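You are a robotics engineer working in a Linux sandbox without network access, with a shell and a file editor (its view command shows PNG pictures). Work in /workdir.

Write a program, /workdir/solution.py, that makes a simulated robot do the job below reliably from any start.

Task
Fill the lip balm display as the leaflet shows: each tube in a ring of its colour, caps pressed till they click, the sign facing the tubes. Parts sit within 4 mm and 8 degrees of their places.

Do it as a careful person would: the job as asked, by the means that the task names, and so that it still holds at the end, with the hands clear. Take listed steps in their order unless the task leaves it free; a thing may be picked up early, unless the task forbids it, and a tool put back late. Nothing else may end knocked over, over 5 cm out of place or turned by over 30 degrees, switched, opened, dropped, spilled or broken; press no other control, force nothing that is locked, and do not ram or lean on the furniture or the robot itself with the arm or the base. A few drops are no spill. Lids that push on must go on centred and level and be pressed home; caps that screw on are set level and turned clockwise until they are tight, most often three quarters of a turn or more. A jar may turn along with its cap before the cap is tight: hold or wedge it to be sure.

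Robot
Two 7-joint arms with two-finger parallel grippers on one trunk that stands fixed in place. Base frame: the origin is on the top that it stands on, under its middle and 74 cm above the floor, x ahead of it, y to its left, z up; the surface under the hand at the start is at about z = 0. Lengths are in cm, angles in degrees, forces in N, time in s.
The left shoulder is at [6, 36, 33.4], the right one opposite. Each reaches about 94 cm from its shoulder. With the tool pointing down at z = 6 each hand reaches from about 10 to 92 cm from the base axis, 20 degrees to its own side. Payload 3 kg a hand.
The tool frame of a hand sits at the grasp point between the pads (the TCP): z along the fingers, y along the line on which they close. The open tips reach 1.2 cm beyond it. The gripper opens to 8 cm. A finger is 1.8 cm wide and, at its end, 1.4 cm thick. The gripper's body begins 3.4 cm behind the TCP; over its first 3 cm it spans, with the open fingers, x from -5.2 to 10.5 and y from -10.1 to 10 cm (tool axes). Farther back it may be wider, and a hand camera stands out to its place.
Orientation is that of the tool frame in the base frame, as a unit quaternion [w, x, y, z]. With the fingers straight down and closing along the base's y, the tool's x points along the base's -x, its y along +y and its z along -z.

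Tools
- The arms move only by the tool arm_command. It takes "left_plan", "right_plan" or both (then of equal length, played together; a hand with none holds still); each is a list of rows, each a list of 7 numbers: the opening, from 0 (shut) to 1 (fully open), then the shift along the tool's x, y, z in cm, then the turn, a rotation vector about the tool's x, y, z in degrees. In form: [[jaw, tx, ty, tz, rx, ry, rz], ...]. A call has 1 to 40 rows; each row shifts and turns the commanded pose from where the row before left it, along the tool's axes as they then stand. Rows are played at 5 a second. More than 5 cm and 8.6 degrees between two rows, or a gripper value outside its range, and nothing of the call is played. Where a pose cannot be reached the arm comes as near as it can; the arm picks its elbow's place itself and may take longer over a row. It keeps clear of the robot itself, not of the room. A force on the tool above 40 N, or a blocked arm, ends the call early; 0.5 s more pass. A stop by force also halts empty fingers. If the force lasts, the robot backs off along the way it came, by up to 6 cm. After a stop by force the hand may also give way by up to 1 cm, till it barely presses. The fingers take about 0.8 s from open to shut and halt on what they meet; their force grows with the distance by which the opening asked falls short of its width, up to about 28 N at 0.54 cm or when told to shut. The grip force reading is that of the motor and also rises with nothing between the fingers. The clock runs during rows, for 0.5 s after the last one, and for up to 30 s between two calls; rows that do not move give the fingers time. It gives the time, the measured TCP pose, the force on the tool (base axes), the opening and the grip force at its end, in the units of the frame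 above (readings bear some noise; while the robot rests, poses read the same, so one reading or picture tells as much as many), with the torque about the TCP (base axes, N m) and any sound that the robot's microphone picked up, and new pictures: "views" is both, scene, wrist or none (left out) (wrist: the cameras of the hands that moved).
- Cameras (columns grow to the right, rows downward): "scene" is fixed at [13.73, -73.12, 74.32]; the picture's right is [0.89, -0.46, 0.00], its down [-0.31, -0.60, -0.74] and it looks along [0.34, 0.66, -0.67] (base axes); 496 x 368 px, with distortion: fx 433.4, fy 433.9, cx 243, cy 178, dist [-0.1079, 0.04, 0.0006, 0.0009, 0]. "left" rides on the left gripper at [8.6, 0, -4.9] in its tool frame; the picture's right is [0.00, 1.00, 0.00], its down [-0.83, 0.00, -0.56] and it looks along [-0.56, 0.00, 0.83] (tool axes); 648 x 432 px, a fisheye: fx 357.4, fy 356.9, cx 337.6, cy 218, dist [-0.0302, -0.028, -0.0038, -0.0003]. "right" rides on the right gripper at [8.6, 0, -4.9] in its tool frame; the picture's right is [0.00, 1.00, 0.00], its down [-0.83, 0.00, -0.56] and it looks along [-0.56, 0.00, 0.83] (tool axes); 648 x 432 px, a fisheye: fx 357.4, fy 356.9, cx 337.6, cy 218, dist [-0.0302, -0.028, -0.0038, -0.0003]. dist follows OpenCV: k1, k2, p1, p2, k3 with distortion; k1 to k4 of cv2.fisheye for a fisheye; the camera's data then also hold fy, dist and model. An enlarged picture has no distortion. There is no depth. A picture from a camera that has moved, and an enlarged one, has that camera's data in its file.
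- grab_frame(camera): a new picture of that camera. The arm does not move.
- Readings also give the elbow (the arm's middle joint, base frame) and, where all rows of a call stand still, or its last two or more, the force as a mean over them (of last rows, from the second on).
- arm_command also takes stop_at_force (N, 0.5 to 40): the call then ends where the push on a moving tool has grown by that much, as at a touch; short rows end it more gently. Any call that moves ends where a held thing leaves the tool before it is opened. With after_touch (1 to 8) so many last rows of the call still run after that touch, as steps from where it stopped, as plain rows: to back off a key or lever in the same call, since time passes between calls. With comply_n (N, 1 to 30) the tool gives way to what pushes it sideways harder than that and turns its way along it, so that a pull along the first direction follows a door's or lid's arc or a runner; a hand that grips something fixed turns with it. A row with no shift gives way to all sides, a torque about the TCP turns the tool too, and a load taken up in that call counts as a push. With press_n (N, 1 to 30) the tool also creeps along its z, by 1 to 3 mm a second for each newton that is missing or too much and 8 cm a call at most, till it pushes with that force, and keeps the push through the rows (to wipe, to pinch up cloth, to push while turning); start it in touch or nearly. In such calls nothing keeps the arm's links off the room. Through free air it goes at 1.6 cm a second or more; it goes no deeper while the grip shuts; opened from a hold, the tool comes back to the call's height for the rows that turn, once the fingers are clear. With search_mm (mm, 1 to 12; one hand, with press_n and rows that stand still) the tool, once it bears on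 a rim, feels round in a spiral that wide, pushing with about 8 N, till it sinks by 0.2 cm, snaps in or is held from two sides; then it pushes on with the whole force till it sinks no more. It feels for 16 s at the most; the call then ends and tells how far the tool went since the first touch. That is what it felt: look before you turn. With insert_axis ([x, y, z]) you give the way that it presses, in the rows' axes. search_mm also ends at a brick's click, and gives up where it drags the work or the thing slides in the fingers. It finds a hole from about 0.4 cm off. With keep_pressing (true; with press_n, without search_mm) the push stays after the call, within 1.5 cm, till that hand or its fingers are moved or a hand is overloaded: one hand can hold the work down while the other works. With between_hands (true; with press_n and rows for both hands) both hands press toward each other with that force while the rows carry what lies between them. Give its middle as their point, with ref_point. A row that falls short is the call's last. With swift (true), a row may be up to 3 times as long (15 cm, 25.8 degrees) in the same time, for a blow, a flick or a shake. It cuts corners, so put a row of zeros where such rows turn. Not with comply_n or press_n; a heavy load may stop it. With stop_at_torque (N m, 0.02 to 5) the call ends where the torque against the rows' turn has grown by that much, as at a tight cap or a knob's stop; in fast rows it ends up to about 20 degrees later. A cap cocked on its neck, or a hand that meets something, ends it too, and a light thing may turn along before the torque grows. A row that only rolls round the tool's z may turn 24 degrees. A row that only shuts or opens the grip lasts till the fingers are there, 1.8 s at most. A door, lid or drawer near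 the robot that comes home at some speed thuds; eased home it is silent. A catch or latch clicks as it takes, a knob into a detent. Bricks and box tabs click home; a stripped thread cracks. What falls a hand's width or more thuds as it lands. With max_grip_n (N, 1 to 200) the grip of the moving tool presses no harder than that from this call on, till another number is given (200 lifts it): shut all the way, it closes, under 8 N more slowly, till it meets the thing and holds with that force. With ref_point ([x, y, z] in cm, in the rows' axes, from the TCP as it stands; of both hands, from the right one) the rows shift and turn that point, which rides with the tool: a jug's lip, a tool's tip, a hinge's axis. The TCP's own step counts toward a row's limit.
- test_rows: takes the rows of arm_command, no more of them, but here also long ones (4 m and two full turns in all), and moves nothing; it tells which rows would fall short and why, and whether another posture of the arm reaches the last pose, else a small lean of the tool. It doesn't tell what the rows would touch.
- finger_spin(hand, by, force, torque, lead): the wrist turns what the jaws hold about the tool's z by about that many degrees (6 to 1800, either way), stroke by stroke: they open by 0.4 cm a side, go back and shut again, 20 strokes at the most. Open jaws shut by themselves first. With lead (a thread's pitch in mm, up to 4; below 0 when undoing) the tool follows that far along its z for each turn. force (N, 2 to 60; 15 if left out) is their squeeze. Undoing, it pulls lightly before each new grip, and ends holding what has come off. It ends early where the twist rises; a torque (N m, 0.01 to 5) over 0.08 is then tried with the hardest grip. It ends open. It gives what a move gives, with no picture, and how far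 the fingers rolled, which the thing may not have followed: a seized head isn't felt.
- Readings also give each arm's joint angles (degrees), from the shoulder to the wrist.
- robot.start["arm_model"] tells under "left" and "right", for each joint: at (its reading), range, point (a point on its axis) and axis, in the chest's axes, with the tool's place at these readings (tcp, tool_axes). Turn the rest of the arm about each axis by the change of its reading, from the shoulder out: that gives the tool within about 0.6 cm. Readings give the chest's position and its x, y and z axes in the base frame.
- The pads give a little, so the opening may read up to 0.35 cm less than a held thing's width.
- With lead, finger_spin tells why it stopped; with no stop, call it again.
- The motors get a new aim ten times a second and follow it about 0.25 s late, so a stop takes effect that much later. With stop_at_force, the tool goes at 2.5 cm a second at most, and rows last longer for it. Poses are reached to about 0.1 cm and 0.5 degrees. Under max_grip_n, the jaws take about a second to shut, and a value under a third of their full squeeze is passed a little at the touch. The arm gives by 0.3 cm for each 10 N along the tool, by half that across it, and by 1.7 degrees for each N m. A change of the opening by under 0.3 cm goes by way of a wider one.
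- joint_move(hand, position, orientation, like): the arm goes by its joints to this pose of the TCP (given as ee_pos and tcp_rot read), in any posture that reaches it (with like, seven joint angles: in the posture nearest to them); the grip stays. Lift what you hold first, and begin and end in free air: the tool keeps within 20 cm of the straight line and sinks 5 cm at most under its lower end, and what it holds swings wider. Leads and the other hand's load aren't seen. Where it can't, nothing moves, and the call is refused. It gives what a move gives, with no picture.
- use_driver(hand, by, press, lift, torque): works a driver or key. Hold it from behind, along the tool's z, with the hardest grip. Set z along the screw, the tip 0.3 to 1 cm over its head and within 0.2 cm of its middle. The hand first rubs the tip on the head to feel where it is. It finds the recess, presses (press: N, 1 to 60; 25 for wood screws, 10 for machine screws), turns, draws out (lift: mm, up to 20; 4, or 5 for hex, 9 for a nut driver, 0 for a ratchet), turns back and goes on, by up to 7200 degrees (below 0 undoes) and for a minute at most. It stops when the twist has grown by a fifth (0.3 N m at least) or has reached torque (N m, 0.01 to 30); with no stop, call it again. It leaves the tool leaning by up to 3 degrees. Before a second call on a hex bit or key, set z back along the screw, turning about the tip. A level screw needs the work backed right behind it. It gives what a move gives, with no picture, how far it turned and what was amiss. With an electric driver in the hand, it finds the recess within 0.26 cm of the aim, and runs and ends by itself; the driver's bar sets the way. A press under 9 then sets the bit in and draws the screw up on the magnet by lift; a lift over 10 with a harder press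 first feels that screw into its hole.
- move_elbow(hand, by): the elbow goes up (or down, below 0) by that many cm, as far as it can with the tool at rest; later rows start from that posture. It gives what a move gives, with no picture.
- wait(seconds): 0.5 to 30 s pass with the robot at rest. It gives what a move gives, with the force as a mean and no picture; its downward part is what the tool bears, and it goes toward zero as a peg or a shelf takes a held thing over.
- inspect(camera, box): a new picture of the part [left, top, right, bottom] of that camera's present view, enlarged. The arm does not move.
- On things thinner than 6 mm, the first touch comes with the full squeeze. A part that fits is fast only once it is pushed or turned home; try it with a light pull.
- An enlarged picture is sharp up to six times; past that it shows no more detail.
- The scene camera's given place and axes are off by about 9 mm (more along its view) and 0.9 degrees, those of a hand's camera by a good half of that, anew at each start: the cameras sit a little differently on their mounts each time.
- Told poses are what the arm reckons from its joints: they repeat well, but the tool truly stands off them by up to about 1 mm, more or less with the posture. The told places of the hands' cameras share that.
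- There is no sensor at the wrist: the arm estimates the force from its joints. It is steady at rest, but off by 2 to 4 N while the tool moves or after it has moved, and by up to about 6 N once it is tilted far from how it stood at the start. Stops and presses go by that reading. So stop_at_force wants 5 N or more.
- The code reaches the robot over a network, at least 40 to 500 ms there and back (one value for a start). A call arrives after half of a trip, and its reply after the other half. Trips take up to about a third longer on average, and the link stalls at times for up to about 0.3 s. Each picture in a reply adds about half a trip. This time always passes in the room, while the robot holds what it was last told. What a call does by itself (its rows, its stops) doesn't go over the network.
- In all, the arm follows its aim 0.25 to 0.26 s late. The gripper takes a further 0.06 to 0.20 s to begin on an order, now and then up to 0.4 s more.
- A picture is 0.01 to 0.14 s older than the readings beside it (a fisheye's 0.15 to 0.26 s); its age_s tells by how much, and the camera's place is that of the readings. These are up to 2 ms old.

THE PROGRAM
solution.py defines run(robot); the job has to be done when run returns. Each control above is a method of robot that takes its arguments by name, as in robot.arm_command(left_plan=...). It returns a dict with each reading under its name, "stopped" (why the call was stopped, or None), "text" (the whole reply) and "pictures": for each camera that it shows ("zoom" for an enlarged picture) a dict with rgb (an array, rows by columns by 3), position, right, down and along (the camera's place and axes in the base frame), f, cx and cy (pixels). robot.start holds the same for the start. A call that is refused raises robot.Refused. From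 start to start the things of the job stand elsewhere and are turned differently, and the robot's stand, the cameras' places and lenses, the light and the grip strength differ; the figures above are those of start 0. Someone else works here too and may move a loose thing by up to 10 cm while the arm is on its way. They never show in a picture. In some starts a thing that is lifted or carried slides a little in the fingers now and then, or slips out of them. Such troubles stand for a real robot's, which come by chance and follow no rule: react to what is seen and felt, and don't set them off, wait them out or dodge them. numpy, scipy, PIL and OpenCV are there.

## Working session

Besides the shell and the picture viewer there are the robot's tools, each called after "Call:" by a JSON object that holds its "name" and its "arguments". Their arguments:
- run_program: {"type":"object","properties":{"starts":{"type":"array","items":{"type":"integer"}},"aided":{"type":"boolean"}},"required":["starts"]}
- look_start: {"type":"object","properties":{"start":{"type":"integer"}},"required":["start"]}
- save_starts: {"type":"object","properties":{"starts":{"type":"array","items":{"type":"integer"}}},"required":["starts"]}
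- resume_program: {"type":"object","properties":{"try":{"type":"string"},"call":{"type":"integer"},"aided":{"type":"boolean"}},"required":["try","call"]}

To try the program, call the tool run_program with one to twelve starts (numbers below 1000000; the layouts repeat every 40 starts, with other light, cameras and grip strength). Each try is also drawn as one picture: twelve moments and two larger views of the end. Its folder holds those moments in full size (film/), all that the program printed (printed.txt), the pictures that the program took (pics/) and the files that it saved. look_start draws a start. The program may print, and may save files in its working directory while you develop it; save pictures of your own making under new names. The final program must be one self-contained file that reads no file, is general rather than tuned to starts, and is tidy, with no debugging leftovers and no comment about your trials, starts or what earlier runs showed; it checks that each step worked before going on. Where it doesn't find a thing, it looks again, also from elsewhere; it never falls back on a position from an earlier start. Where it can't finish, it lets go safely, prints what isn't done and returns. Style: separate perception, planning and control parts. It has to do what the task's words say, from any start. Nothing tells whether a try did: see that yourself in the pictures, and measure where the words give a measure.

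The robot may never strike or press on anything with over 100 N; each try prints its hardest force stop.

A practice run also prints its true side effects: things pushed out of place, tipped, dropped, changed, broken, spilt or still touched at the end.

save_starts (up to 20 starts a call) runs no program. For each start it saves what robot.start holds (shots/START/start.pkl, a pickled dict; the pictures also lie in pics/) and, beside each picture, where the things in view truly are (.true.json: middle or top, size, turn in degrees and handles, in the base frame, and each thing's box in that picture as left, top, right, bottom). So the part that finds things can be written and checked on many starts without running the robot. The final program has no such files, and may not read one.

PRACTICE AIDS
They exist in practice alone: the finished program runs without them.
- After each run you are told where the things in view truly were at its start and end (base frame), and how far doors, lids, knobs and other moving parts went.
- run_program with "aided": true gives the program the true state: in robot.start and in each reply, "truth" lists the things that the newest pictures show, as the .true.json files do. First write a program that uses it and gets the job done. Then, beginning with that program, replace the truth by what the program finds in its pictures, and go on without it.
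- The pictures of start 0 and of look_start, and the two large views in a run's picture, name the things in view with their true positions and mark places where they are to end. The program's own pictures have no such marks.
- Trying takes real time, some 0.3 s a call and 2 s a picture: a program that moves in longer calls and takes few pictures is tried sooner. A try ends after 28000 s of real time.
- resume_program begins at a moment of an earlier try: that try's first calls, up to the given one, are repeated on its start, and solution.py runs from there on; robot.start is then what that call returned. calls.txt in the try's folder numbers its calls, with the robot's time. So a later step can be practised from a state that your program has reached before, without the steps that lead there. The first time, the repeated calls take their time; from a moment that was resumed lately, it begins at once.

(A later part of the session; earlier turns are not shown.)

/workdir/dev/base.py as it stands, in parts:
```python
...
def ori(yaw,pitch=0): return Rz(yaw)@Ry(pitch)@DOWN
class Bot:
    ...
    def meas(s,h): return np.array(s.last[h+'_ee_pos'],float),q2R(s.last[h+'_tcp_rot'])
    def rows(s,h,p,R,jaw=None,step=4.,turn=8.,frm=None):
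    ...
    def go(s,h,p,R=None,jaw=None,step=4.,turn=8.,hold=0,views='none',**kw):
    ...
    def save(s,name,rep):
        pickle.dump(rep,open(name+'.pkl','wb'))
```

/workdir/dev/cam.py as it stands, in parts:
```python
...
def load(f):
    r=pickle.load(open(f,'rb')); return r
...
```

View /workdir/dev/v.png

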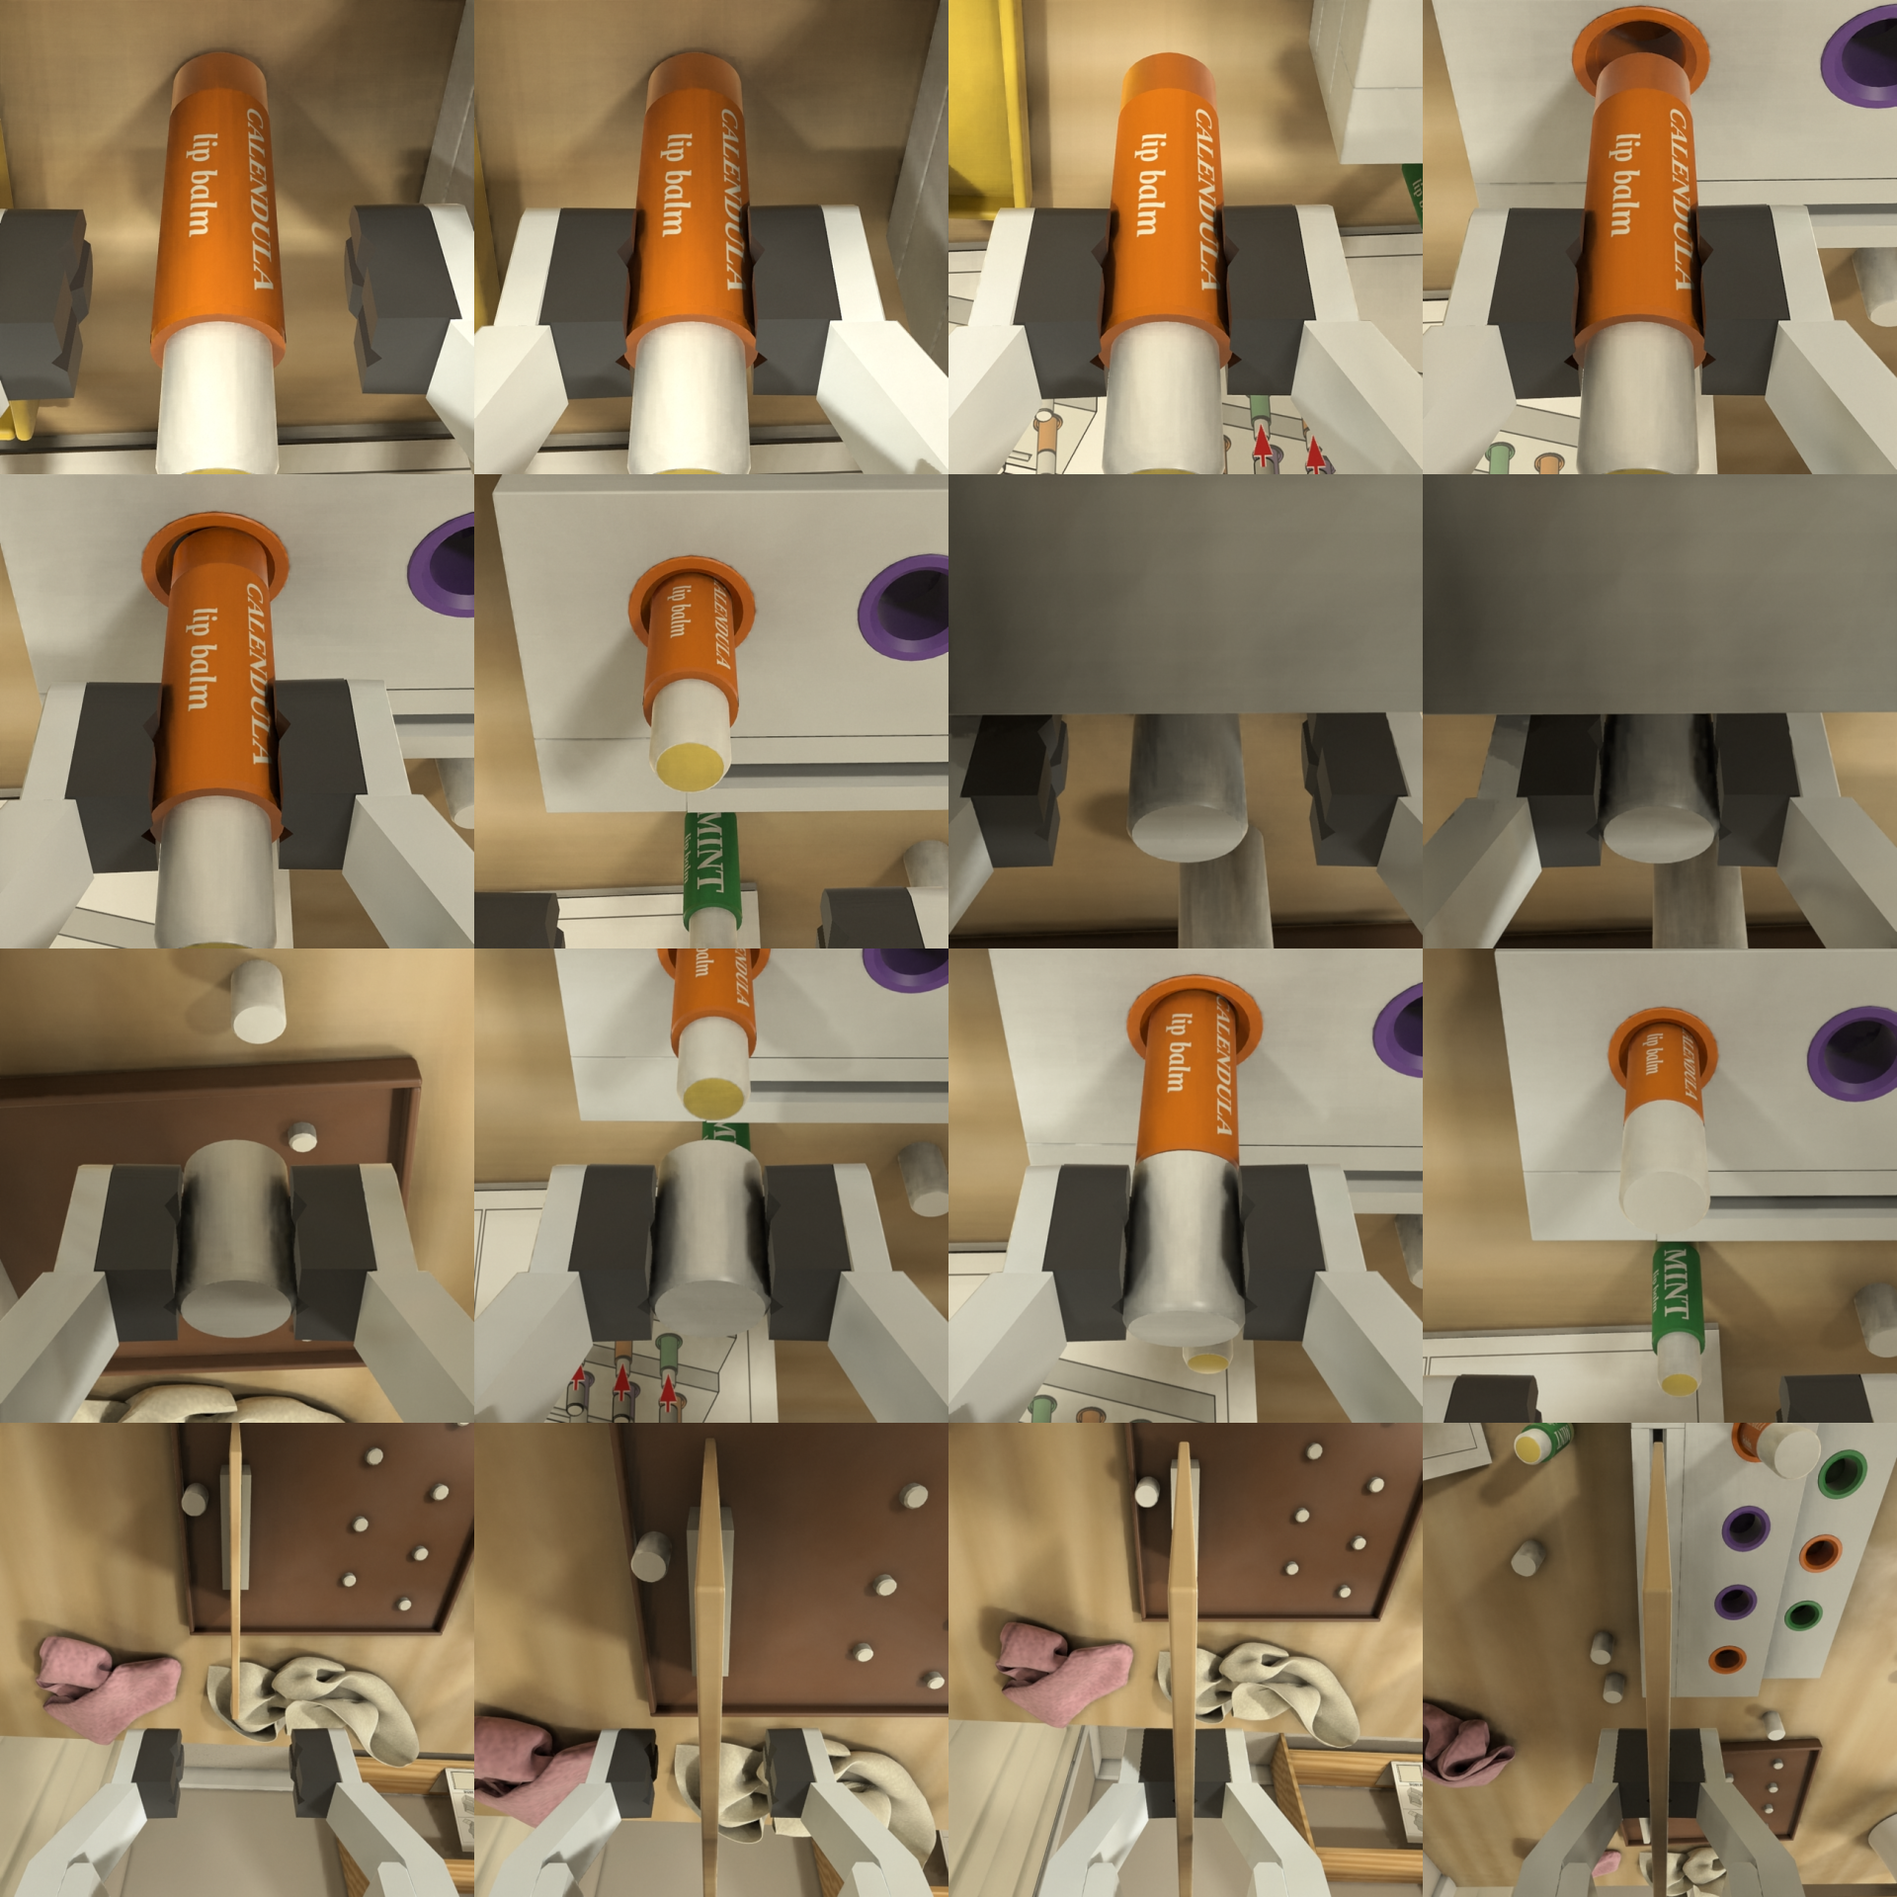

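```bash
cd /workdir/runs/006_start0; grep "^    \[" printed.txt | sed "s/'right_ee_pos.*right_grip_force[^,]*//" | sed -n 7,21p | cut -c1-300; cat calls.txt | sed -n 28,48p; cd /workdir; cat > dev/e4.py <<'E'
def run(robot):
    b=Bot(robot)
    b.jaw={'left':.4,'right':.4}
    def show():
        print('   ',[l for l in b.last['text'].split('\n') if not any(k in l for k in ('joint','elbow','chest','tcp_rot','right_'))], [k for k in b.last if 'left' not in k and 'right' not in k])
    b.go('left',[36.51,-12.45,13],jaw=0,hold=3)
    for z in np.arange(11.1,9.7,-.15):
        b.go('left',[36.51,-12.45,z],hold=2); show()
        if abs(b.last['left_ft_force'][2])>33 or b.last['stopped']: break
    b.go('left',[36.51,-12.45,15],hold=2); show()
    r=robot.inspect(camera='left',box=[238,152,438,352]); b.save('z',r)
    print(r.get('truth'))
E
cat dev/base.py dev/e4.py > solution.py
```

```text
    ['t: 39.8', 'left_ee_pos: [36.53, -12.54, 10.61]', 'left_ft_force: [-1.1, 0.5, 1.3]', 'left_mean force: [-0.36, -0.23, 0.89]', 'left_wrist_torque: [0.08, -0.09, -0.17]', 'left_finger_gap: 1.6', 'left_grip_force: 28.1', 
    ['t: 41.2', 'left_ee_pos: [36.59, -12.61, 10.62]', 'left_ft_force: [-1.1, 1.5, 6.9]', 'left_mean force: [-1.73, 0.64, 5.63]', 'left_wrist_torque: [-0.03, 0.0, -0.2]', 'left_finger_gap: 1.6', 'left_grip_force: 28.2', 
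    ['t: 42.5', 'left_ee_pos: [36.57, -12.58, 10.57]', 'left_ft_force: [-0.5, -0.1, 9.8]', 'left_mean force: [-1.1, 0.07, 10.13]', 'left_wrist_torque: [0.05, 0.07, -0.05]', 'left_finger_gap: 1.6', 'left_grip_force: 28.3', 
    ['t: 43.9', 'left_ee_pos: [36.57, -12.56, 10.44]', 'left_ft_force: [-2.6, 1.3, 11.7]', 'left_mean force: [-2.0, 0.95, 12.38]', 'left_wrist_torque: [-0.03, -0.19, -0.11]', 'left_finger_gap: 1.6', 'left_grip_force: 27.8', 
    ['t: 45.3', 'left_ee_pos: [36.56, -12.53, 9.86]', 'left_ft_force: [-1.1, -0.3, 3.7]', 'left_mean force: [-0.86, -0.4, 3.94]', 'left_wrist_torque: [-0.04, -0.09, -0.06]', 'left_finger_gap: 1.6', 'left_grip_force: 28.3', 
    ['t: 46.6', 'left_ee_pos: [36.62, -12.52, 9.79]', 'left_ft_force: [-0.6, -0.1, 6.5]', 'left_mean force: [-0.57, 0.03, 7.18]', 'left_wrist_torque: [0.05, -0.04, -0.1]', 'left_finger_gap: 1.6', 'left_grip_force: 27.9', 
    ['t: 48.0', 'left_ee_pos: [36.66, -12.52, 9.74]', 'left_ft_force: [0.5, 0.2, 8.2]', 'left_mean force: [0.3, 0.36, 8.35]', 'left_wrist_torque: [0.08, -0.06, -0.17]', 'left_finger_gap: 1.6', 'left_grip_force: 27.5', 
    ['t: 49.4', 'left_ee_pos: [36.64, -12.54, 9.34]', 'left_ft_force: [-0.5, -0.3, 4.3]', 'left_mean force: [-0.07, 0.2, 6.4]', 'left_wrist_torque: [0.05, -0.22, -0.1]', 'left_finger_gap: 1.6', 'left_grip_force: 28.4', 
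    ['t: 50.8', 'left_ee_pos: [36.63, -12.53, 9.22]', 'left_ft_force: [0.5, -0.8, 6.1]', 'left_mean force: [0.0, -1.23, 6.21]', 'left_wrist_torque: [0.07, -0.19, -0.15]', 'left_finger_gap: 1.6', 'left_grip_force: 27.9', 
    ['t: 52.1', 'left_ee_pos: [36.69, -12.58, 9.2]', 'left_ft_force: [0.0, 1.6, 12.7]', 'left_mean force: [0.3, 1.24, 11.29]', 'left_wrist_torque: [-0.23, -0.24, -0.14]', 'left_finger_gap: 1.6', 'left_grip_force: 28.0', 
    ['t: 53.5', 'left_ee_pos: [36.73, -12.57, 9.19]', 'left_ft_force: [0.2, 0.6, 13.5]', 'left_mean force: [-0.04, 0.81, 13.56]', 'left_wrist_torque: [-0.03, -0.24, -0.15]', 'left_finger_gap: 1.6', 'left_grip_force: 28.2', 
    ['t: 54.9', 'left_ee_pos: [36.77, -12.61, 9.13]', 'left_ft_force: [1.5, 0.8, 18.5]', 'left_mean force: [1.29, 0.66, 18.49]', 'left_wrist_torque: [0.0, -0.13, -0.13]', 'left_finger_gap: 1.6', 'left_grip_force: 28.0', 
    ['t: 56.2', 'left_ee_pos: [36.75, -12.6, 9.03]', 'left_ft_force: [2.1, 3.1, 21.6]', 'left_mean force: [2.12, 2.58, 20.91]', 'left_wrist_torque: [0.0, -0.01, -0.11]', 'left_finger_gap: 1.6', 'left_grip_force: 27.7', , 'heard: snap']
    ['t: 59.8', 'left_ee_pos: [36.87, -12.51, 9.12]', 'left_ft_force: [-2.0, -0.8, -1.6]', 'left_mean force: [-1.53, -0.5, -1.54]', 'left_wrist_torque: [-0.06, -0.22, -0.07]', 'left_finger_gap: 3.19', 'left_grip_force: 0.0', 
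    ['t: 70.5', 'left_ee_pos: [42.34, 27.12, 11.19]', 'left_ft_force: [-1.6, 0.5, -1.9]', 'left_mean force: [-1.57, 0.31, -0.96]', 'left_wrist_torque: [-0.11, -0.1, -0.13]', 'left_finger_gap: 0.36', 'left_grip_force: 27.7', 
28 39.8 s arm_command
29 41.2 s arm_command
30 42.5 s arm_command
31 43.9 s arm_command
32 45.3 s arm_command
33 46.6 s arm_command
34 48.0 s arm_command
35 49.4 s arm_command
36 50.8 s arm_command
37 52.1 s arm_command
38 53.5 s arm_command
39 54.9 s arm_command
40 56.2 s arm_command
41 56.5 s inspect
42 59.8 s arm_command
43 61.3 s arm_command
44 61.6 s inspect
45 65.4 s arm_command
46 65.7 s inspect
47 68.0 s arm_command
48 68.2 s inspect
```

```bash
cd /workdir; cat > dev/e5.py <<'E'
def run(robot):
    b=Bot(robot)
    b.go('right',[45,-30,32],ori(0))
    b.go('left',[42,30,25],ori(0),hold=2)
    h='left'
    for P in [(18.6,32.6),(24.5,42.1),(22,55),(13,19),(28,30)]:
        az=np.degrees(np.arctan2(P[1]-36,P[0]-6))
        for dy,pit in [(0,0),(180,0),(0,20),(0,40),(180,-30)]:
            R=ori(az+dy if az+dy<=180 else az+dy-360,pit)
            if dy: R=ori(-179+max(az,0),pit)
            r1=b.rows(h,[*P,16],R,step=999,turn=999); r2=b.rows(h,[*P,1.7],R,step=999,turn=999,frm=(np.array([*P,16.]),R))
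            t=time.time(); r=robot.test_rows(left_plan=r1+r2)
            print(P,dy,pit,r['text'],round(time.time()-t,2))
    print(r)
    rng=np.random.default_rng(0)
    for k in range(6):
        T=np.array([35,5,14.])+rng.uniform(-5,5,3)*[1,1,.3]; R=ori(rng.uniform(-90,30))
        b.go(h,T,R,hold=2)
        for it in range(3):
            p,Rm=b.meas(h); c,Rc=b.cmd[h]
            b.go(h,c+T-p,R@Rm.T@Rc,hold=2); p,Rm=b.meas(h)
            print('      >>>',p-T,np.degrees(Rot.from_matrix(Rm@R.T).as_rotvec()))
    for k,(p,R) in enumerate([([22,16,8],ori(40,-20)),([36,10,9],ori(70,-15)),([36,24,22],ori(0,25)),([38,29,21],ori(60,20))]):
        b.go(h,b.cmd[h][0]*[1,1,0]+[0,0,20]); b.go(h,[p[0],p[1],20],R); b.go(h,p,R,hold=3)
        b.save(f'm{k}',robot.inspect(camera=h,box=[138,0,538,400]))
E
cat dev/base.py dev/e5.py > solution.py
```

```text
(no output)
```

Call:
{"name": "run_program", "arguments": {"starts": [0], "aided": true}}

```text
start 0: the program ran to its end; ended at 76 s after 67 calls; force stops 0; side effects: none; picture: runs/007_start0/film.png
truly, at the start (base frame, cm): display block middle [35.5, -5.5, 2.3], turned -90.0 degrees; orange lip balm middle [18.3, -14.3, 3.0], turned 28.0 degrees; purple lip balm middle [21.9, -28.6, 3.0], turned 140.0 degrees; purple lip balm middle [46.8, -28.0, 3.5], turned 97.0 degrees; orange lip balm middle [25.1, -11.5, 3.0], turned 28.0 degrees; green lip balm middle [46.6, -12.0, 3.0], turned 35.0 degrees; orange lip balm middle [38.1, -19.9, 3.0], turned 167.0 degrees; green lip balm middle [27.9, -29.1, 3.5], turned 38.0 degrees; lip balm sign middle [42.3, 27.3, 6.5], turned -86.0 degrees; lip balm cap middle [31.1, 8.5, 1.1], turned 102.0 degrees; lip balm cap middle [45.5, 3.3, 1.1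], turned -175.0 degrees; lip balm cap middle [49.6, -4.5, 1.1], turned 62.0 degrees; lip balm cap middle [45.1, 25.5, 1.6], turned -62.0 degrees; lip balm cap middle [18.8, 6.2, 1.1], turned -30.0 degrees; lip balm cap middle [30.4, 12.9, 1.1], turned -114.0 degrees; lip balm cap middle [44.9, 7.7, 1.1], turned -106.0 degrees
truly, at the end (base frame, cm): display block middle [35.5, -5.5, 2.3], turned -90.0 degrees; orange lip balm middle [18.3, -14.3, 3.0], turned 28.0 degrees; purple lip balm middle [21.9, -28.6, 3.0], turned 140.0 degrees; purple lip balm middle [46.8, -28.0, 3.5], turned 97.0 degrees; orange lip balm middle [25.1, -11.5, 3.0], turned 28.0 degrees; green lip balm middle [46.6, -12.0, 3.0], turned 35.0 degrees; orange lip balm middle [38.1, -19.9, 3.0], turned 167.0 degrees; green lip balm middle [27.9, -29.1, 3.5], turned 38.0 degrees; lip balm sign middle [42.3, 27.3, 6.5], turned -86.0 degrees; lip balm cap middle [31.1, 8.5, 1.1], turned 102.0 degrees; lip balm cap middle [45.5, 3.3, 1.1], turned -175.0 degrees; lip balm cap middle [49.6, -4.5, 1.1], turned 62.0 degrees; lip balm cap middle [45.1, 25.5, 1.6], turned -62.0 degrees; lip balm cap middle [18.8, 6.2, 1.1], turned -30.0 degrees; lip balm cap middle [30.4, 12.9, 1.1], turned -114.0 degrees; lip balm cap middle [44.9, 7.7, 1.1], turned -106.0 degrees
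[-0.431  0.154 -0.454]
left t 48.4 err [-0.013 -0.073 -0.012] [-0.012 -0.114  0.277] stop None F [0.4, -0.3, 0.3] gap 8.0 q [48.4, -0.3, 6.8, 151.8, -0.1, 28.4, 43.2]
left t 49.7 err [ 0.024 -0.056 -0.024] [-0.025 -0.228 -0.015] stop None F [-1.4, -0.7, 0.1] gap 8.0 q [48.3, -0.3, 6.7, 151.9, -0.1, 28.4, 42.5]
      >>> [ 0.037  0.017 -0.012] [-0.012 -0.114 -0.293]
left t 51.1 err [ 0.06  -0.088 -0.026] [0.241 0.089 0.148] stop None F [-1.6, -0.3, -0.3] gap 8.0 q [48.3, -0.1, 6.8, 151.5, 0.4, 29.0, 42.6]
      >>> [ 0.037 -0.033 -0.002] [0.265 0.317 0.163]
left t 52.5 err [ 0.097 -0.121 -0.027] [ 0.228 -0.024  0.426] stop None F [-1.3, 0.2, 0.0] gap 8.0 q [48.3, -0.3, 6.8, 151.8, -0.1, 28.4, 43.0]
      >>> [ 0.037 -0.033 -0.002] [-0.012 -0.114  0.277]
left t 53.7 err [ 0.027 -0.071 -0.03 ] [ 0.228 -0.024  0.426] stop None F [-0.5, -0.5, -3.0] gap 8.0 q [53.9, -8.6, 1.2, 150.7, 0.1, 37.9, 42.9]
left t 56.7 err [ 0.07 -0.07 -0.08] [ 0.143 -0.317  0.278] stop None F [1.1, -0.3, -0.6] gap 8.0 q [13.4, -71.7, 70.6, 173.8, 49.3, 64.5, 66.8]
left t 58.7 err [-0.02 -0.11 -0.02] [0.057 0.033 0.047] stop None F [-0.3, -0.5, -0.7] gap 8.0 q [-0.3, -68.2, 105.7, 170.8, 83.1, 54.2, 59.0]
left t 60.4 err [-0.02 -0.11  0.03] [-0.106  0.094  0.141] stop None F [-1.8, 1.1, -0.3] gap 8.0 q [10.5, -79.6, 74.2, 172.9, 55.5, 71.5, 61.6]
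left t 62.3 err [ 0.06 -0.07 -0.01] [ 0.259 -0.008  0.374] stop None F [0.3, 0.0, 0.3] gap 8.0 q [-34.8, -60.1, 82.6, 146.8, 50.8, 65.0, 77.4]
left t 64.3 err [-0.05 -0.07  0.  ] [-0.078 -0.068  0.029] stop None F [0.1, -0.1, -0.6] gap 8.0 q [-45.8, -54.8, 104.0, 147.3, 61.5, 48.6, 76.3]
left t 66.1 err [-0.01 -0.14 -0.04] [-0.237 -0.041  0.025] stop None F [-0.9, 0.4, -1.3] gap 8.0 q [-33.6, -55.8, 82.0, 147.6, 48.1, 61.8, 79.2]
left t 68.9 err [ 0.01 -0.1  -0.01] [-0.112 -0.178  0.025] stop None F [-2.9, 0.4, -2.0] gap 8.0 q [-38.7, -22.4, 57.4, 150.6, 25.7, 70.1, -2.4]
left t 70.4 err [-0.03 -0.09  0.04] [-0.062 -0.042  0.249] stop None F [-1.3, -0.4, -1.7] gap 8.0 q [-37.0, -25.4, 54.7, 149.4, 26.0, 74.2, -2.8]
left t 71.8 err [-0.02 -0.13  0.02] [ 0.05  -0.042  0.224] stop None F [-0.7, -1.4, 0.0] gap 8.0 q [-39.0, -22.5, 57.8, 150.5, 25.9, 70.2, -2.3]
left t 74.1 err [ 0.02 -0.03  0.02] [-0.067 -0.046  0.383] stop None F [-1.2, -1.2, -0.8] gap 8.0 q [-45.5, -31.9, 52.1, 158.8, 47.8, 64.3, 30.0]
left t 75.7 err [-0.03 -0.12 -0.02] [-0.092 -0.083  0.131] stop None F [-2.6, 0.2, -0.9] gap 8.0 q [-44.7, -33.6, 50.7, 158.4, 47.2, 66.4, 30.3]
```

```bash
cd /workdir/runs/007_start0; grep -v "^left t" printed.txt | cut -c1-520
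```

```text
right t 2.6 err [0.09 0.   0.02] [0. 0. 0.] stop None F [1.3, 0.4, 0.1] gap 8.0 q [5.1, -26.0, 3.4, 147.0, 1.7, 59.0, 7.3]
(18.6, 32.6) 0 0 left hand would fall short: row 1, 2 (row 1: the arm would meet the robot's body; short by 13.1 cm and 8.0 degrees; no clear posture reaches the last pose from here) 0.75
(18.6, 32.6) 180 0 left hand would fall short: row 1, 2 (row 1: the arm would meet the robot's body; short by 13.2 cm and 93.0 degrees; no clear posture reaches the last pose from here; it does with the tool turned by [-1.0, 30.0, 0.0] degrees about the base axes) 1.78
(18.6, 32.6) 0 20 left hand would fall short: row 1, 2 (row 1: the arm would meet the robot's body; short by 8.0 cm and 8.0 degrees; no clear posture reaches the last pose from here; it does with the tool turned by [8.0, 29.0, 0.0] degrees about the base axes) 0.64
(18.6, 32.6) 0 40 left hand would fall short: row 2 (row 2: the arm would meet the robot's body; short by 3.9 cm and 0.0 degrees; no clear posture reaches the last pose from here; it does with the tool turned by [-5.0, 12.0, 7.0] degrees about the base axes) 0.47
(18.6, 32.6) 180 -30 left hand would fall short: row 1, 2 (row 1: the arm would meet the robot's body; short by 3.0 cm and 21.0 degrees; another posture of the arm reaches the last pose) 0.94
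(24.5, 42.1) 0 0 left hand would fall short: row 1, 2 (row 1: the arm would meet the robot's body; short by 9.7 cm and 7.0 degrees; no clear posture reaches the last pose from here; it does with the tool turned by [-13.0, 7.0, 0.0] degrees about the base axes) 0.44
(24.5, 42.1) 180 0 left hand would fall short: row 1, 2 (row 1: the arm would meet the robot's body; short by 9.6 cm and 67.0 degrees; another posture of the arm reaches the last pose) 0.77
(24.5, 42.1) 0 20 every row is in reach 0.76
(24.5, 42.1) 0 40 every row is in reach 0.42
(24.5, 42.1) 180 -30 every row is in reach 0.41
(22, 55) 0 0 left hand would fall short: row 1, 2 (row 1: joint 2, 4 at its end (1 is at the shoulder); short by 9.5 cm and 14.0 degrees; another posture of the arm reaches the last pose) 0.77
(22, 55) 180 0 left hand would fall short: row 1, 2 (row 1: joint 2, 4 at its end (1 is at the shoulder); short by 9.1 cm and 35.0 degrees; another posture of the arm reaches the last pose) 1.03
(22, 55) 0 20 every row is in reach 0.44
(22, 55) 0 40 every row is in reach 0.47
(22, 55) 180 -30 every row is in reach 0.42
(13, 19) 0 0 left hand would fall short: row 1, 2 (row 1: joint 2, 4 at its end (1 is at the shoulder); short by 15.8 cm and 33.0 degrees; no clear posture reaches the last pose from here; it does with the tool turned by [12.0, 28.0, 0.0] degrees about the base axes) 0.73
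(13, 19) 180 0 left hand would fall short: row 1, 2 (row 1: joint 2, 4 at its end (1 is at the shoulder); short by 15.8 cm and 87.0 degrees; no clear posture reaches the last pose from here; it does with the tool turned by [30.0, 1.0, 0.0] degrees about the base axes) 0.95
(13, 19) 0 20 every row is in reach 0.83
(13, 19) 0 40 every row is in reach 0.45
(13, 19) 180 -30 left hand would fall short: row 2 (row 2: joint 2, 4 at its end (1 is at the shoulder); short by 13.1 cm and 0.0 degrees; another posture of the arm reaches the last pose) 1.08
(28, 30) 0 0 left hand would fall short: row 1, 2 (row 1: the arm would meet the robot's body; short by 4.6 cm and 4.0 degrees; another posture of the arm reaches the last pose) 1.54
(28, 30) 180 0 left hand would fall short: row 1, 2 (row 1: the arm would meet the robot's body; short by 3.4 cm and 37.0 degrees; another posture of the arm reaches the last pose) 1.27
(28, 30) 0 20 every row is in reach 0.46
(28, 30) 0 40 every row is in reach 0.43
(28, 30) 180 -30 every row is in reach 0.52
{'stopped': None, 'text': 'every row is in reach', 'every row is in reach': '', 'truth': [{'name': 'display block', 'centre': [35.5, -5.5, 2.3], 'size': [21.0, 13.6, 4.6], 'yaw': -90.0, 'tilt': 0, 'foot_top_z': [0.0, 4.7]}, {'name': 'orange lip balm', 'centre': [18.3, -14.3, 3.0], 'size': [1.6, 1.6, 6.0], 'yaw': 28.0, 'tilt': 0, 'foot_top_z': [0.0, 6.0]}, {'name': 'purple lip balm', 'centre': [21.9, -28.6, 3.0], 'size': [1.6, 1.6, 6.0], 'yaw': 140.0, 'tilt': 0, 'foot_top_z': [0.0, 6.0]}, {'name': 'purple lip balm',
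      >>> [ 0.01   0.022 -0.083] [0.162 0.003 0.448]
      >>> [0.    0.052 0.037] [-0.409  0.236 -0.039]
      >>> [-0.01   0.042  0.037] [-0.236 -0.409 -0.039]
      >>> [ 0.027 -0.048 -0.01 ] [0.002 0.115 0.054]
      >>> [-0.073 -0.018 -0.01 ] [-0.236 -0.339  0.054]
      >>> [ 0.077  0.032 -0.03 ] [0.002 0.115 0.054]
      >>> [-0.096  0.009 -0.038] [0.    0.    0.158]
      >>> [ 0.054  0.029 -0.028] [ 0.     0.    -0.329]
      >>> [ 0.024 -0.051  0.092] [0.    0.    0.158]
      >>> [-0.004  0.064  0.001] [ 0.348 -0.1   -0.302]
      >>> [ 0.006 -0.026  0.051] [-0.189  0.13   0.27 ]
      >>> [ 0.026 -0.036 -0.079] [ 0.254 -0.035 -0.143]
      >>> [0.088 0.015 0.011] [ 0.108 -0.039  0.124]
      >>> [-0.042  0.045  0.011] [ 0.108 -0.039  0.124]
      >>> [-0.002 -0.015  0.011] [-0.431  0.154 -0.454]
      >>> [ 0.037  0.017 -0.012] [-0.012 -0.114 -0.293]
      >>> [ 0.037 -0.033 -0.002] [0.265 0.317 0.163]
      >>> [ 0.037 -0.033 -0.002] [-0.012 -0.114  0.277]
```

```bash
cd /workdir; cat > dev/e6.py <<'E'
def run(robot):
    import builtins
    b=Bot(robot)
    b.go('right',[45,-30,32],ori(0))
    h='left'
    T=np.array([35,5,14.]);R=ori(0)
    b.go(h,T,R,hold=8)
    def rep(tag,T):
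        p,Rm=b.meas(h); print('>>>',tag,p-T,np.degrees(Rot.from_matrix(Rm@R.T).as_rotvec()),b.last['left_joint angles'])
    def raw(rows): b.last=robot.arm_command(left_plan=[[1.,*map(float,r)] for r in rows],views='none')
    Z=[0,0,0,0,0,0]
    for k in range(3): raw([Z]*3); rep('still',T)
    s=0
    for d in [.02]*10+[-.02]*10:
        s+=d; raw([[0,d,0,0,0,0],Z]); rep(f'y {s:.2f}',T)
    for d in [.02]*8+[-.02]*8:
        s+=d; raw([[-d,0,0,0,0,0],Z]); rep(f'x {s:.2f}',T)
    rng=np.random.default_rng(0)
    for k in range(8):
        T=np.array([35,5,14.])+rng.uniform(-5,5,3)*[1,1,.3]; R=ori(rng.uniform(-90,30))
        b.go(h,T,R,hold=2); rep('arr',T)
        raw([Z]*10); rep('wait',T)
        pts=[np.zeros(6)]+[a*(-1)**i*np.array([.2,.2,.2,.8,.8,.8])*s for i,(a,s) in enumerate((a,np.array([1,(-1)**(j//2),1,(-1)**(j//2),1,1])) for j,a in enumerate(np.linspace(1,0,12)))]
        raw(list(np.diff(pts,axis=0))+[Z]*2); rep('dith',T)
        raw([[0,0,.4,0,0,0]]*5+[Z]*2); rep('down',T-[0,0,2]); b.cmd[h]=(T-[0,0,2],R)
E
cat dev/base.py dev/e6.py > solution.py; cd runs/007_start0;  python3 -c "
import cv2,numpy as np,pickle
L=lambda n: pickle.load(open(n+'.pkl','rb'))['pictures']['zoom']['rgb'][:,:,::-1]
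cv2.imwrite('/workdir/dev/v.png',np.vstack([np.hstack([L('m0'),L('m1')]),np.hstack([L('m2'),L('m3')])]))
"
```

```text
(no output)
```

Call:
{"name": "run_program", "arguments": {"starts": [0], "aided": true}}

```text
start 0: the program ran to its end; ended at 141 s after 73 calls; force stops 0; side effects: none; picture: runs/008_start0/film.png
truly, at the start (base frame, cm): display block middle [35.5, -5.5, 2.3], turned -90.0 degrees; orange lip balm middle [18.3, -14.3, 3.0], turned 28.0 degrees; purple lip balm middle [21.9, -28.6, 3.0], turned 140.0 degrees; purple lip balm middle [46.8, -28.0, 3.5], turned 97.0 degrees; orange lip balm middle [25.1, -11.5, 3.0], turned 28.0 degrees; green lip balm middle [46.6, -12.0, 3.0], turned 35.0 degrees; orange lip balm middle [38.1, -19.9, 3.0], turned 167.0 degrees; green lip balm middle [27.9, -29.1, 3.5], turned 38.0 degrees; lip balm sign middle [42.3, 27.3, 6.5], turned -86.0 degrees; lip balm cap middle [31.1, 8.5, 1.1], turned 102.0 degrees; lip balm cap middle [45.5, 3.3, 1.1], turned -175.0 degrees; lip balm cap middle [49.6, -4.5, 1.1], turned 62.0 degrees; lip balm cap middle [45.1, 25.5, 1.6], turned -62.0 degrees; lip balm cap middle [18.8, 6.2, 1.1], turned -30.0 degrees; lip balm cap middle [30.4, 12.9, 1.1], turned -114.0 degrees; lip balm cap middle [44.9, 7.7, 1.1], turned -106.0 degrees
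truly, at the end (base frame, cm): display block middle [35.5, -5.5, 2.3], turned -90.0 degrees; orange lip balm middle [18.3, -14.3, 3.0], turned 28.0 degrees; purple lip balm middle [21.9, -28.6, 3.0], turned 140.0 degrees; purple lip balm middle [46.8, -28.0, 3.5], turned 97.0 degrees; orange lip balm middle [25.1, -11.5, 3.0], turned 28.0 degrees; green lip balm middle [46.6, -12.0, 3.0], turned 35.0 degrees; orange lip balm middle [38.1, -19.9, 3.0], turned 167.0 degrees; green lip balm middle [27.9, -29.1, 3.5], turned 38.0 degrees; lip balm sign middle [42.3, 27.3, 6.5], turned -86.0 degrees; lip balm cap middle [31.1, 8.5, 1.1], turned 102.0 degrees; lip balm cap middle [45.5, 3.3, 1.1], turned -175.0 degrees; lip balm cap middle [49.6, -4.5, 1.1], turned 62.0 degrees; lip balm cap middle [45.1, 25.5, 1.6], turned -62.0 degrees; lip balm cap middle [18.8, 6.2, 1.1], turned -30.0 degrees; lip balm cap middle [30.4, 12.9, 1.1], turned -114.0 degrees; lip balm cap middle [44.9, 7.7, 1.1], turned -106.0 degrees
.066  0.161] [ 0.124 -0.224  0.27 ] [32.7, 7.4, 14.6, 140.8, -3.8, 32.0, -18.2]
>>> wait [-0.044 -0.066  0.151] [ 0.124 -0.224  0.27 ] [32.7, 7.4, 14.6, 140.8, -3.8, 32.0, -18.2]
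>>> dith [-0.014 -0.096  0.071] [-0.03   0.159  0.27 ] [32.5, 7.7, 14.8, 140.6, -3.5, 32.1, -18.6]
>>> down [-0.014 -0.116  0.161] [-0.03   0.159  0.27 ] [32.8, 10.5, 14.3, 140.6, -5.1, 29.3, -17.4]
left t 99.9 err [-0.022 -0.065  0.131] [0.   0.   0.27] stop None F [-1.6, -1.0, 0.6] gap 8.0 q [32.2, 4.5, 10.8, 147.6, -1.8, 27.9, 5.5]
>>> arr [-0.022 -0.065  0.131] [0.   0.   0.27] [32.2, 4.5, 10.8, 147.6, -1.8, 27.9, 5.5]
>>> wait [-0.022 -0.075  0.131] [0.    0.    0.124] [32.2, 4.5, 10.8, 147.6, -1.8, 27.9, 5.5]
>>> dith [-0.042 -0.075  0.121] [ 0.069 -0.146  0.016] [32.2, 4.5, 10.8, 147.7, -2.2, 27.8, 5.6]
>>> down [-0.042 -0.075  0.131] [ 0.069 -0.146  0.016] [32.3, 7.7, 10.4, 147.7, -3.8, 24.7, 6.8]
left t 110.3 err [-0.023 -0.133  0.138] [-0.012 -0.114  0.049] stop None F [-0.7, 1.2, -2.1] gap 8.0 q [39.9, -0.5, 15.4, 151.8, 0.1, 28.6, 42.9]
>>> arr [-0.023 -0.133  0.138] [-0.012 -0.114  0.049] [39.9, -0.5, 15.4, 151.8, 0.1, 28.6, 42.9]
>>> wait [-0.013 -0.123  0.118] [-0.012 -0.114  0.049] [39.9, -0.5, 15.3, 151.8, 0.2, 28.6, 42.8]
>>> dith [-0.013 -0.193  0.078] [-0.139 -0.216  0.163] [39.8, -0.3, 15.5, 151.8, 0.0, 28.3, 43.1]
>>> down [ 0.017 -0.143  0.078] [-0.139 -0.216  0.163] [39.6, 3.1, 15.2, 151.9, -2.1, 24.9, 44.5]
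left t 121.2 err [-0.054 -0.087  0.118] [-0.027  0.111  0.205] stop None F [-0.7, -0.9, -0.4] gap 8.0 q [35.9, 0.4, 11.0, 148.6, 0.1, 31.1, 74.7]
>>> arr [-0.054 -0.087  0.118] [-0.027  0.111  0.205] [35.9, 0.4, 11.0, 148.6, 0.1, 31.1, 74.7]
>>> wait [-0.054 -0.097  0.118] [-0.027  0.111  0.205] [35.9, 0.4, 11.0, 148.6, 0.1, 31.1, 74.7]
>>> dith [-0.024 -0.127  0.118] [ 0.25  -0.056  0.067] [35.8, 0.5, 11.1, 148.4, -0.5, 31.3, 75.1]
>>> down [-0.014 -0.147  0.148] [ 0.25  -0.056  0.067] [35.8, 3.6, 11.0, 148.6, -1.8, 28.1, 76.1]
left t 132.7 err [ 0.045 -0.095  0.115] [ 0.064 -0.149  0.003] stop None F [-0.7, -0.9, 1.3] gap 8.0 q [31.8, -0.1, 12.0, 151.2, -0.4, 28.9, 0.9]
>>> arr [ 0.045 -0.095  0.115] [ 0.064 -0.149  0.003] [31.8, -0.1, 12.0, 151.2, -0.4, 28.9, 0.9]
>>> wait [ 0.045 -0.105  0.115] [ 0.064 -0.149  0.003] [31.8, -0.1, 12.0, 151.2, -0.4, 28.9, 0.9]
>>> dith [ 0.055 -0.185  0.115] [-0.255 -0.022 -0.103] [31.8, 0.0, 12.1, 151.2, 0.3, 28.6, 0.3]
>>> down [ 0.025 -0.155  0.135] [-0.255 -0.022 -0.103] [31.6, 3.2, 11.9, 151.4, -1.3, 25.3, 1.4]
```

```bash
cd /workdir/runs/008_start0; grep ">>>" printed.txt | cut -c4-
```

```text
 still [0.04 0.   0.04] [0. 0. 0.] [30.8, 0.5, 16.1, 151.8, -0.3, 27.6, 47.1]
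 still [0.04 0.   0.04] [0. 0. 0.] [30.8, 0.5, 16.1, 151.8, -0.3, 27.6, 47.1]
 still [0.04 0.   0.04] [0. 0. 0.] [30.8, 0.5, 16.1, 151.8, -0.3, 27.6, 47.1]
 y 0.02 [0.04 0.   0.04] [0. 0. 0.] [30.8, 0.5, 16.1, 151.8, -0.3, 27.6, 47.1]
 y 0.04 [ 0.04 -0.01  0.04] [0. 0. 0.] [30.8, 0.5, 16.1, 151.8, -0.3, 27.6, 47.1]
 y 0.06 [ 0.04 -0.01  0.04] [0. 0. 0.] [30.8, 0.5, 16.1, 151.8, -0.3, 27.6, 47.1]
 y 0.08 [ 0.04 -0.01  0.04] [0. 0. 0.] [30.8, 0.5, 16.1, 151.8, -0.3, 27.6, 47.1]
 y 0.10 [ 0.04 -0.01  0.04] [0. 0. 0.] [30.8, 0.5, 16.1, 151.8, -0.3, 27.6, 47.1]
 y 0.12 [-0.03  0.07  0.03] [0. 0. 0.] [30.8, 0.4, 16.0, 152.0, -0.2, 27.6, 47.1]
 y 0.14 [-0.03  0.07  0.03] [0. 0. 0.] [30.8, 0.4, 16.0, 152.0, -0.2, 27.6, 47.1]
 y 0.16 [0.01 0.17 0.02] [0.    0.    0.115] [30.7, 0.4, 16.0, 152.1, -0.2, 27.5, 46.9]
 y 0.18 [0.01 0.17 0.02] [0. 0. 0.] [30.7, 0.4, 16.0, 152.1, -0.2, 27.5, 46.9]
 y 0.20 [0.01 0.17 0.02] [0. 0. 0.] [30.7, 0.4, 16.0, 152.1, -0.2, 27.5, 46.9]
 y 0.18 [0.01 0.16 0.02] [0. 0. 0.] [30.7, 0.4, 16.0, 152.1, -0.2, 27.5, 46.9]
 y 0.16 [0.01 0.17 0.02] [0. 0. 0.] [30.7, 0.4, 16.0, 152.1, -0.2, 27.5, 46.9]
 y 0.14 [0.01 0.17 0.02] [0. 0. 0.] [30.7, 0.4, 16.0, 152.1, -0.2, 27.5, 46.9]
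 y 0.12 [-0.03  0.07  0.03] [0. 0. 0.] [30.8, 0.5, 16.1, 152.0, -0.2, 27.6, 47.1]
 y 0.10 [-0.03  0.08  0.03] [0. 0. 0.] [30.8, 0.5, 16.1, 152.0, -0.2, 27.5, 47.1]
 y 0.08 [-0.03  0.08  0.03] [0. 0. 0.] [30.8, 0.5, 16.1, 152.0, -0.2, 27.5, 47.1]
 y 0.06 [-0.03  0.08  0.03] [0. 0. 0.] [30.8, 0.5, 16.1, 152.0, -0.2, 27.5, 47.1]
 y 0.04 [-0.03  0.08  0.03] [0. 0. 0.] [30.8, 0.5, 16.1, 152.0, -0.2, 27.5, 47.1]
 y 0.02 [ 0.02 -0.02 -0.01] [0. 0. 0.] [30.8, 0.6, 16.1, 151.8, -0.3, 27.6, 47.2]
 y -0.00 [ 0.02 -0.02 -0.01] [0. 0. 0.] [30.8, 0.6, 16.1, 151.8, -0.3, 27.6, 47.2]
 x 0.02 [ 0.02 -0.02 -0.01] [0. 0. 0.] [30.8, 0.6, 16.1, 151.8, -0.3, 27.6, 47.2]
 x 0.04 [ 0.02 -0.02 -0.01] [0. 0. 0.] [30.8, 0.6, 16.1, 151.8, -0.3, 27.6, 47.2]
 x 0.06 [ 0.02 -0.02 -0.01] [0. 0. 0.] [30.8, 0.6, 16.1, 151.8, -0.3, 27.6, 47.2]
 x 0.08 [ 0.12 -0.07  0.  ] [0.    0.    0.115] [30.7, 0.7, 16.0, 151.6, -0.4, 27.7, 47.2]
 x 0.10 [ 0.12 -0.07  0.  ] [0. 0. 0.] [30.7, 0.7, 16.0, 151.7, -0.4, 27.6, 47.2]
 x 0.12 [ 0.12 -0.07  0.  ] [0. 0. 0.] [30.7, 0.7, 16.0, 151.7, -0.4, 27.6, 47.2]
 x 0.14 [ 0.12 -0.07  0.  ] [0. 0. 0.] [30.7, 0.7, 16.0, 151.7, -0.4, 27.6, 47.2]
 x 0.16 [ 0.12 -0.07  0.  ] [0. 0. 0.] [30.7, 0.7, 16.0, 151.7, -0.4, 27.6, 47.2]
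 x 0.14 [ 0.12 -0.07  0.  ] [0. 0. 0.] [30.7, 0.7, 16.0, 151.7, -0.4, 27.6, 47.2]
 x 0.12 [ 0.12 -0.07  0.  ] [0. 0. 0.] [30.7, 0.7, 16.0, 151.7, -0.4, 27.6, 47.2]
 x 0.10 [ 0.12 -0.07  0.  ] [0. 0. 0.] [30.7, 0.7, 16.0, 151.7, -0.4, 27.6, 47.2]
 x 0.08 [ 0.12 -0.07  0.  ] [0. 0. 0.] [30.7, 0.7, 16.0, 151.7, -0.4, 27.6, 47.2]
 x 0.06 [ 0.12 -0.07  0.  ] [0. 0. 0.] [30.7, 0.7, 16.0, 151.7, -0.4, 27.6, 47.2]
 x 0.04 [ 0.02 -0.01  0.01] [0. 0. 0.] [30.8, 0.6, 16.1, 151.8, -0.3, 27.6, 47.2]
 x 0.02 [0.03 0.   0.01] [0. 0. 0.] [30.8, 0.6, 16.1, 151.8, -0.3, 27.6, 47.2]
 x -0.00 [0.03 0.   0.01] [0. 0. 0.] [30.8, 0.6, 16.1, 151.8, -0.3, 27.6, 47.2]
 arr [-0.03  -0.028  0.067] [0.    0.    0.124] [26.7, 6.6, 20.2, 147.1, -5.1, 26.8, -36.6]
 wait [-0.03  -0.028  0.067] [0.    0.    0.124] [26.7, 6.6, 20.2, 147.1, -5.1, 26.8, -36.5]
 dith [-0.01  -0.068  0.117] [-0.165  0.159  0.124] [26.5, 6.5, 20.4, 147.0, -4.4, 27.0, -37.1]
 down [-0.03  -0.078  0.047] [-0.165  0.159  0.124] [27.1, 10.0, 19.3, 146.8, -7.5, 23.9, -34.9]
 arr [-0.053 -0.048  0.12 ] [-0.229  0.005  0.054] [27.4, -1.0, 12.6, 153.0, 0.7, 28.0, 37.0]
 wait [-0.063 -0.038  0.11 ] [-0.115  0.002 -0.06 ] [27.4, -1.0, 12.6, 153.0, 0.7, 28.0, 36.9]
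 dith [-0.053 -0.098  0.12 ] [-0.229  0.005  0.054] [27.4, -1.0, 12.7, 152.9, 0.7, 28.0, 37.1]
 down [-0.013 -0.048  0.11 ] [-0.115  0.002  0.169] [27.2, 2.5, 12.5, 152.9, -1.0, 24.5, 38.3]
 arr [-0.066 -0.101  0.092] [-0.081 -0.081  0.32 ] [29.8, -5.2, 13.0, 156.8, 2.5, 28.1, -48.9]
 wait [-0.066 -0.101  0.082] [-0.162 -0.163  0.32 ] [29.8, -5.2, 13.0, 156.8, 2.5, 28.1, -48.8]
 dith [-0.086 -0.101  0.122] [-0.     0.162 -0.004] [29.8, -5.2, 13.0, 156.6, 2.7, 28.6, -49.4]
 down [-0.066 -0.091  0.162] [-0.     0.162 -0.004] [29.4, -1.6, 13.1, 156.8, 1.2, 24.9, -48.2]
 arr [-0.044 -0.066  0.161] [ 0.124 -0.224  0.27 ] [32.7, 7.4, 14.6, 140.8, -3.8, 32.0, -18.2]
 wait [-0.044 -0.066  0.151] [ 0.124 -0.224  0.27 ] [32.7, 7.4, 14.6, 140.8, -3.8, 32.0, -18.2]
 dith [-0.014 -0.096  0.071] [-0.03   0.159  0.27 ] [32.5, 7.7, 14.8, 140.6, -3.5, 32.1, -18.6]
 down [-0.014 -0.116  0.161] [-0.03   0.159  0.27 ] [32.8, 10.5, 14.3, 140.6, -5.1, 29.3, -17.4]
 arr [-0.022 -0.065  0.131] [0.   0.   0.27] [32.2, 4.5, 10.8, 147.6, -1.8, 27.9, 5.5]
 wait [-0.022 -0.075  0.131] [0.    0.    0.124] [32.2, 4.5, 10.8, 147.6, -1.8, 27.9, 5.5]
 dith [-0.042 -0.075  0.121] [ 0.069 -0.146  0.016] [32.2, 4.5, 10.8, 147.7, -2.2, 27.8, 5.6]
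 down [-0.042 -0.075  0.131] [ 0.069 -0.146  0.016] [32.3, 7.7, 10.4, 147.7, -3.8, 24.7, 6.8]
 arr [-0.023 -0.133  0.138] [-0.012 -0.114  0.049] [39.9, -0.5, 15.4, 151.8, 0.1, 28.6, 42.9]
 wait [-0.013 -0.123  0.118] [-0.012 -0.114  0.049] [39.9, -0.5, 15.3, 151.8, 0.2, 28.6, 42.8]
 dith [-0.013 -0.193  0.078] [-0.139 -0.216  0.163] [39.8, -0.3, 15.5, 151.8, 0.0, 28.3, 43.1]
 down [ 0.017 -0.143  0.078] [-0.139 -0.216  0.163] [39.6, 3.1, 15.2, 151.9, -2.1, 24.9, 44.5]
 arr [-0.054 -0.087  0.118] [-0.027  0.111  0.205] [35.9, 0.4, 11.0, 148.6, 0.1, 31.1, 74.7]
 wait [-0.054 -0.097  0.118] [-0.027  0.111  0.205] [35.9, 0.4, 11.0, 148.6, 0.1, 31.1, 74.7]
 dith [-0.024 -0.127  0.118] [ 0.25  -0.056  0.067] [35.8, 0.5, 11.1, 148.4, -0.5, 31.3, 75.1]
 down [-0.014 -0.147  0.148] [ 0.25  -0.056  0.067] [35.8, 3.6, 11.0, 148.6, -1.8, 28.1, 76.1]
 arr [ 0.045 -0.095  0.115] [ 0.064 -0.149  0.003] [31.8, -0.1, 12.0, 151.2, -0.4, 28.9, 0.9]
 wait [ 0.045 -0.105  0.115] [ 0.064 -0.149  0.003] [31.8, -0.1, 12.0, 151.2, -0.4, 28.9, 0.9]
 dith [ 0.055 -0.185  0.115] [-0.255 -0.022 -0.103] [31.8, 0.0, 12.1, 151.2, 0.3, 28.6, 0.3]
 down [ 0.025 -0.155  0.135] [-0.255 -0.022 -0.103] [31.6, 3.2, 11.9, 151.4, -1.3, 25.3, 1.4]
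```

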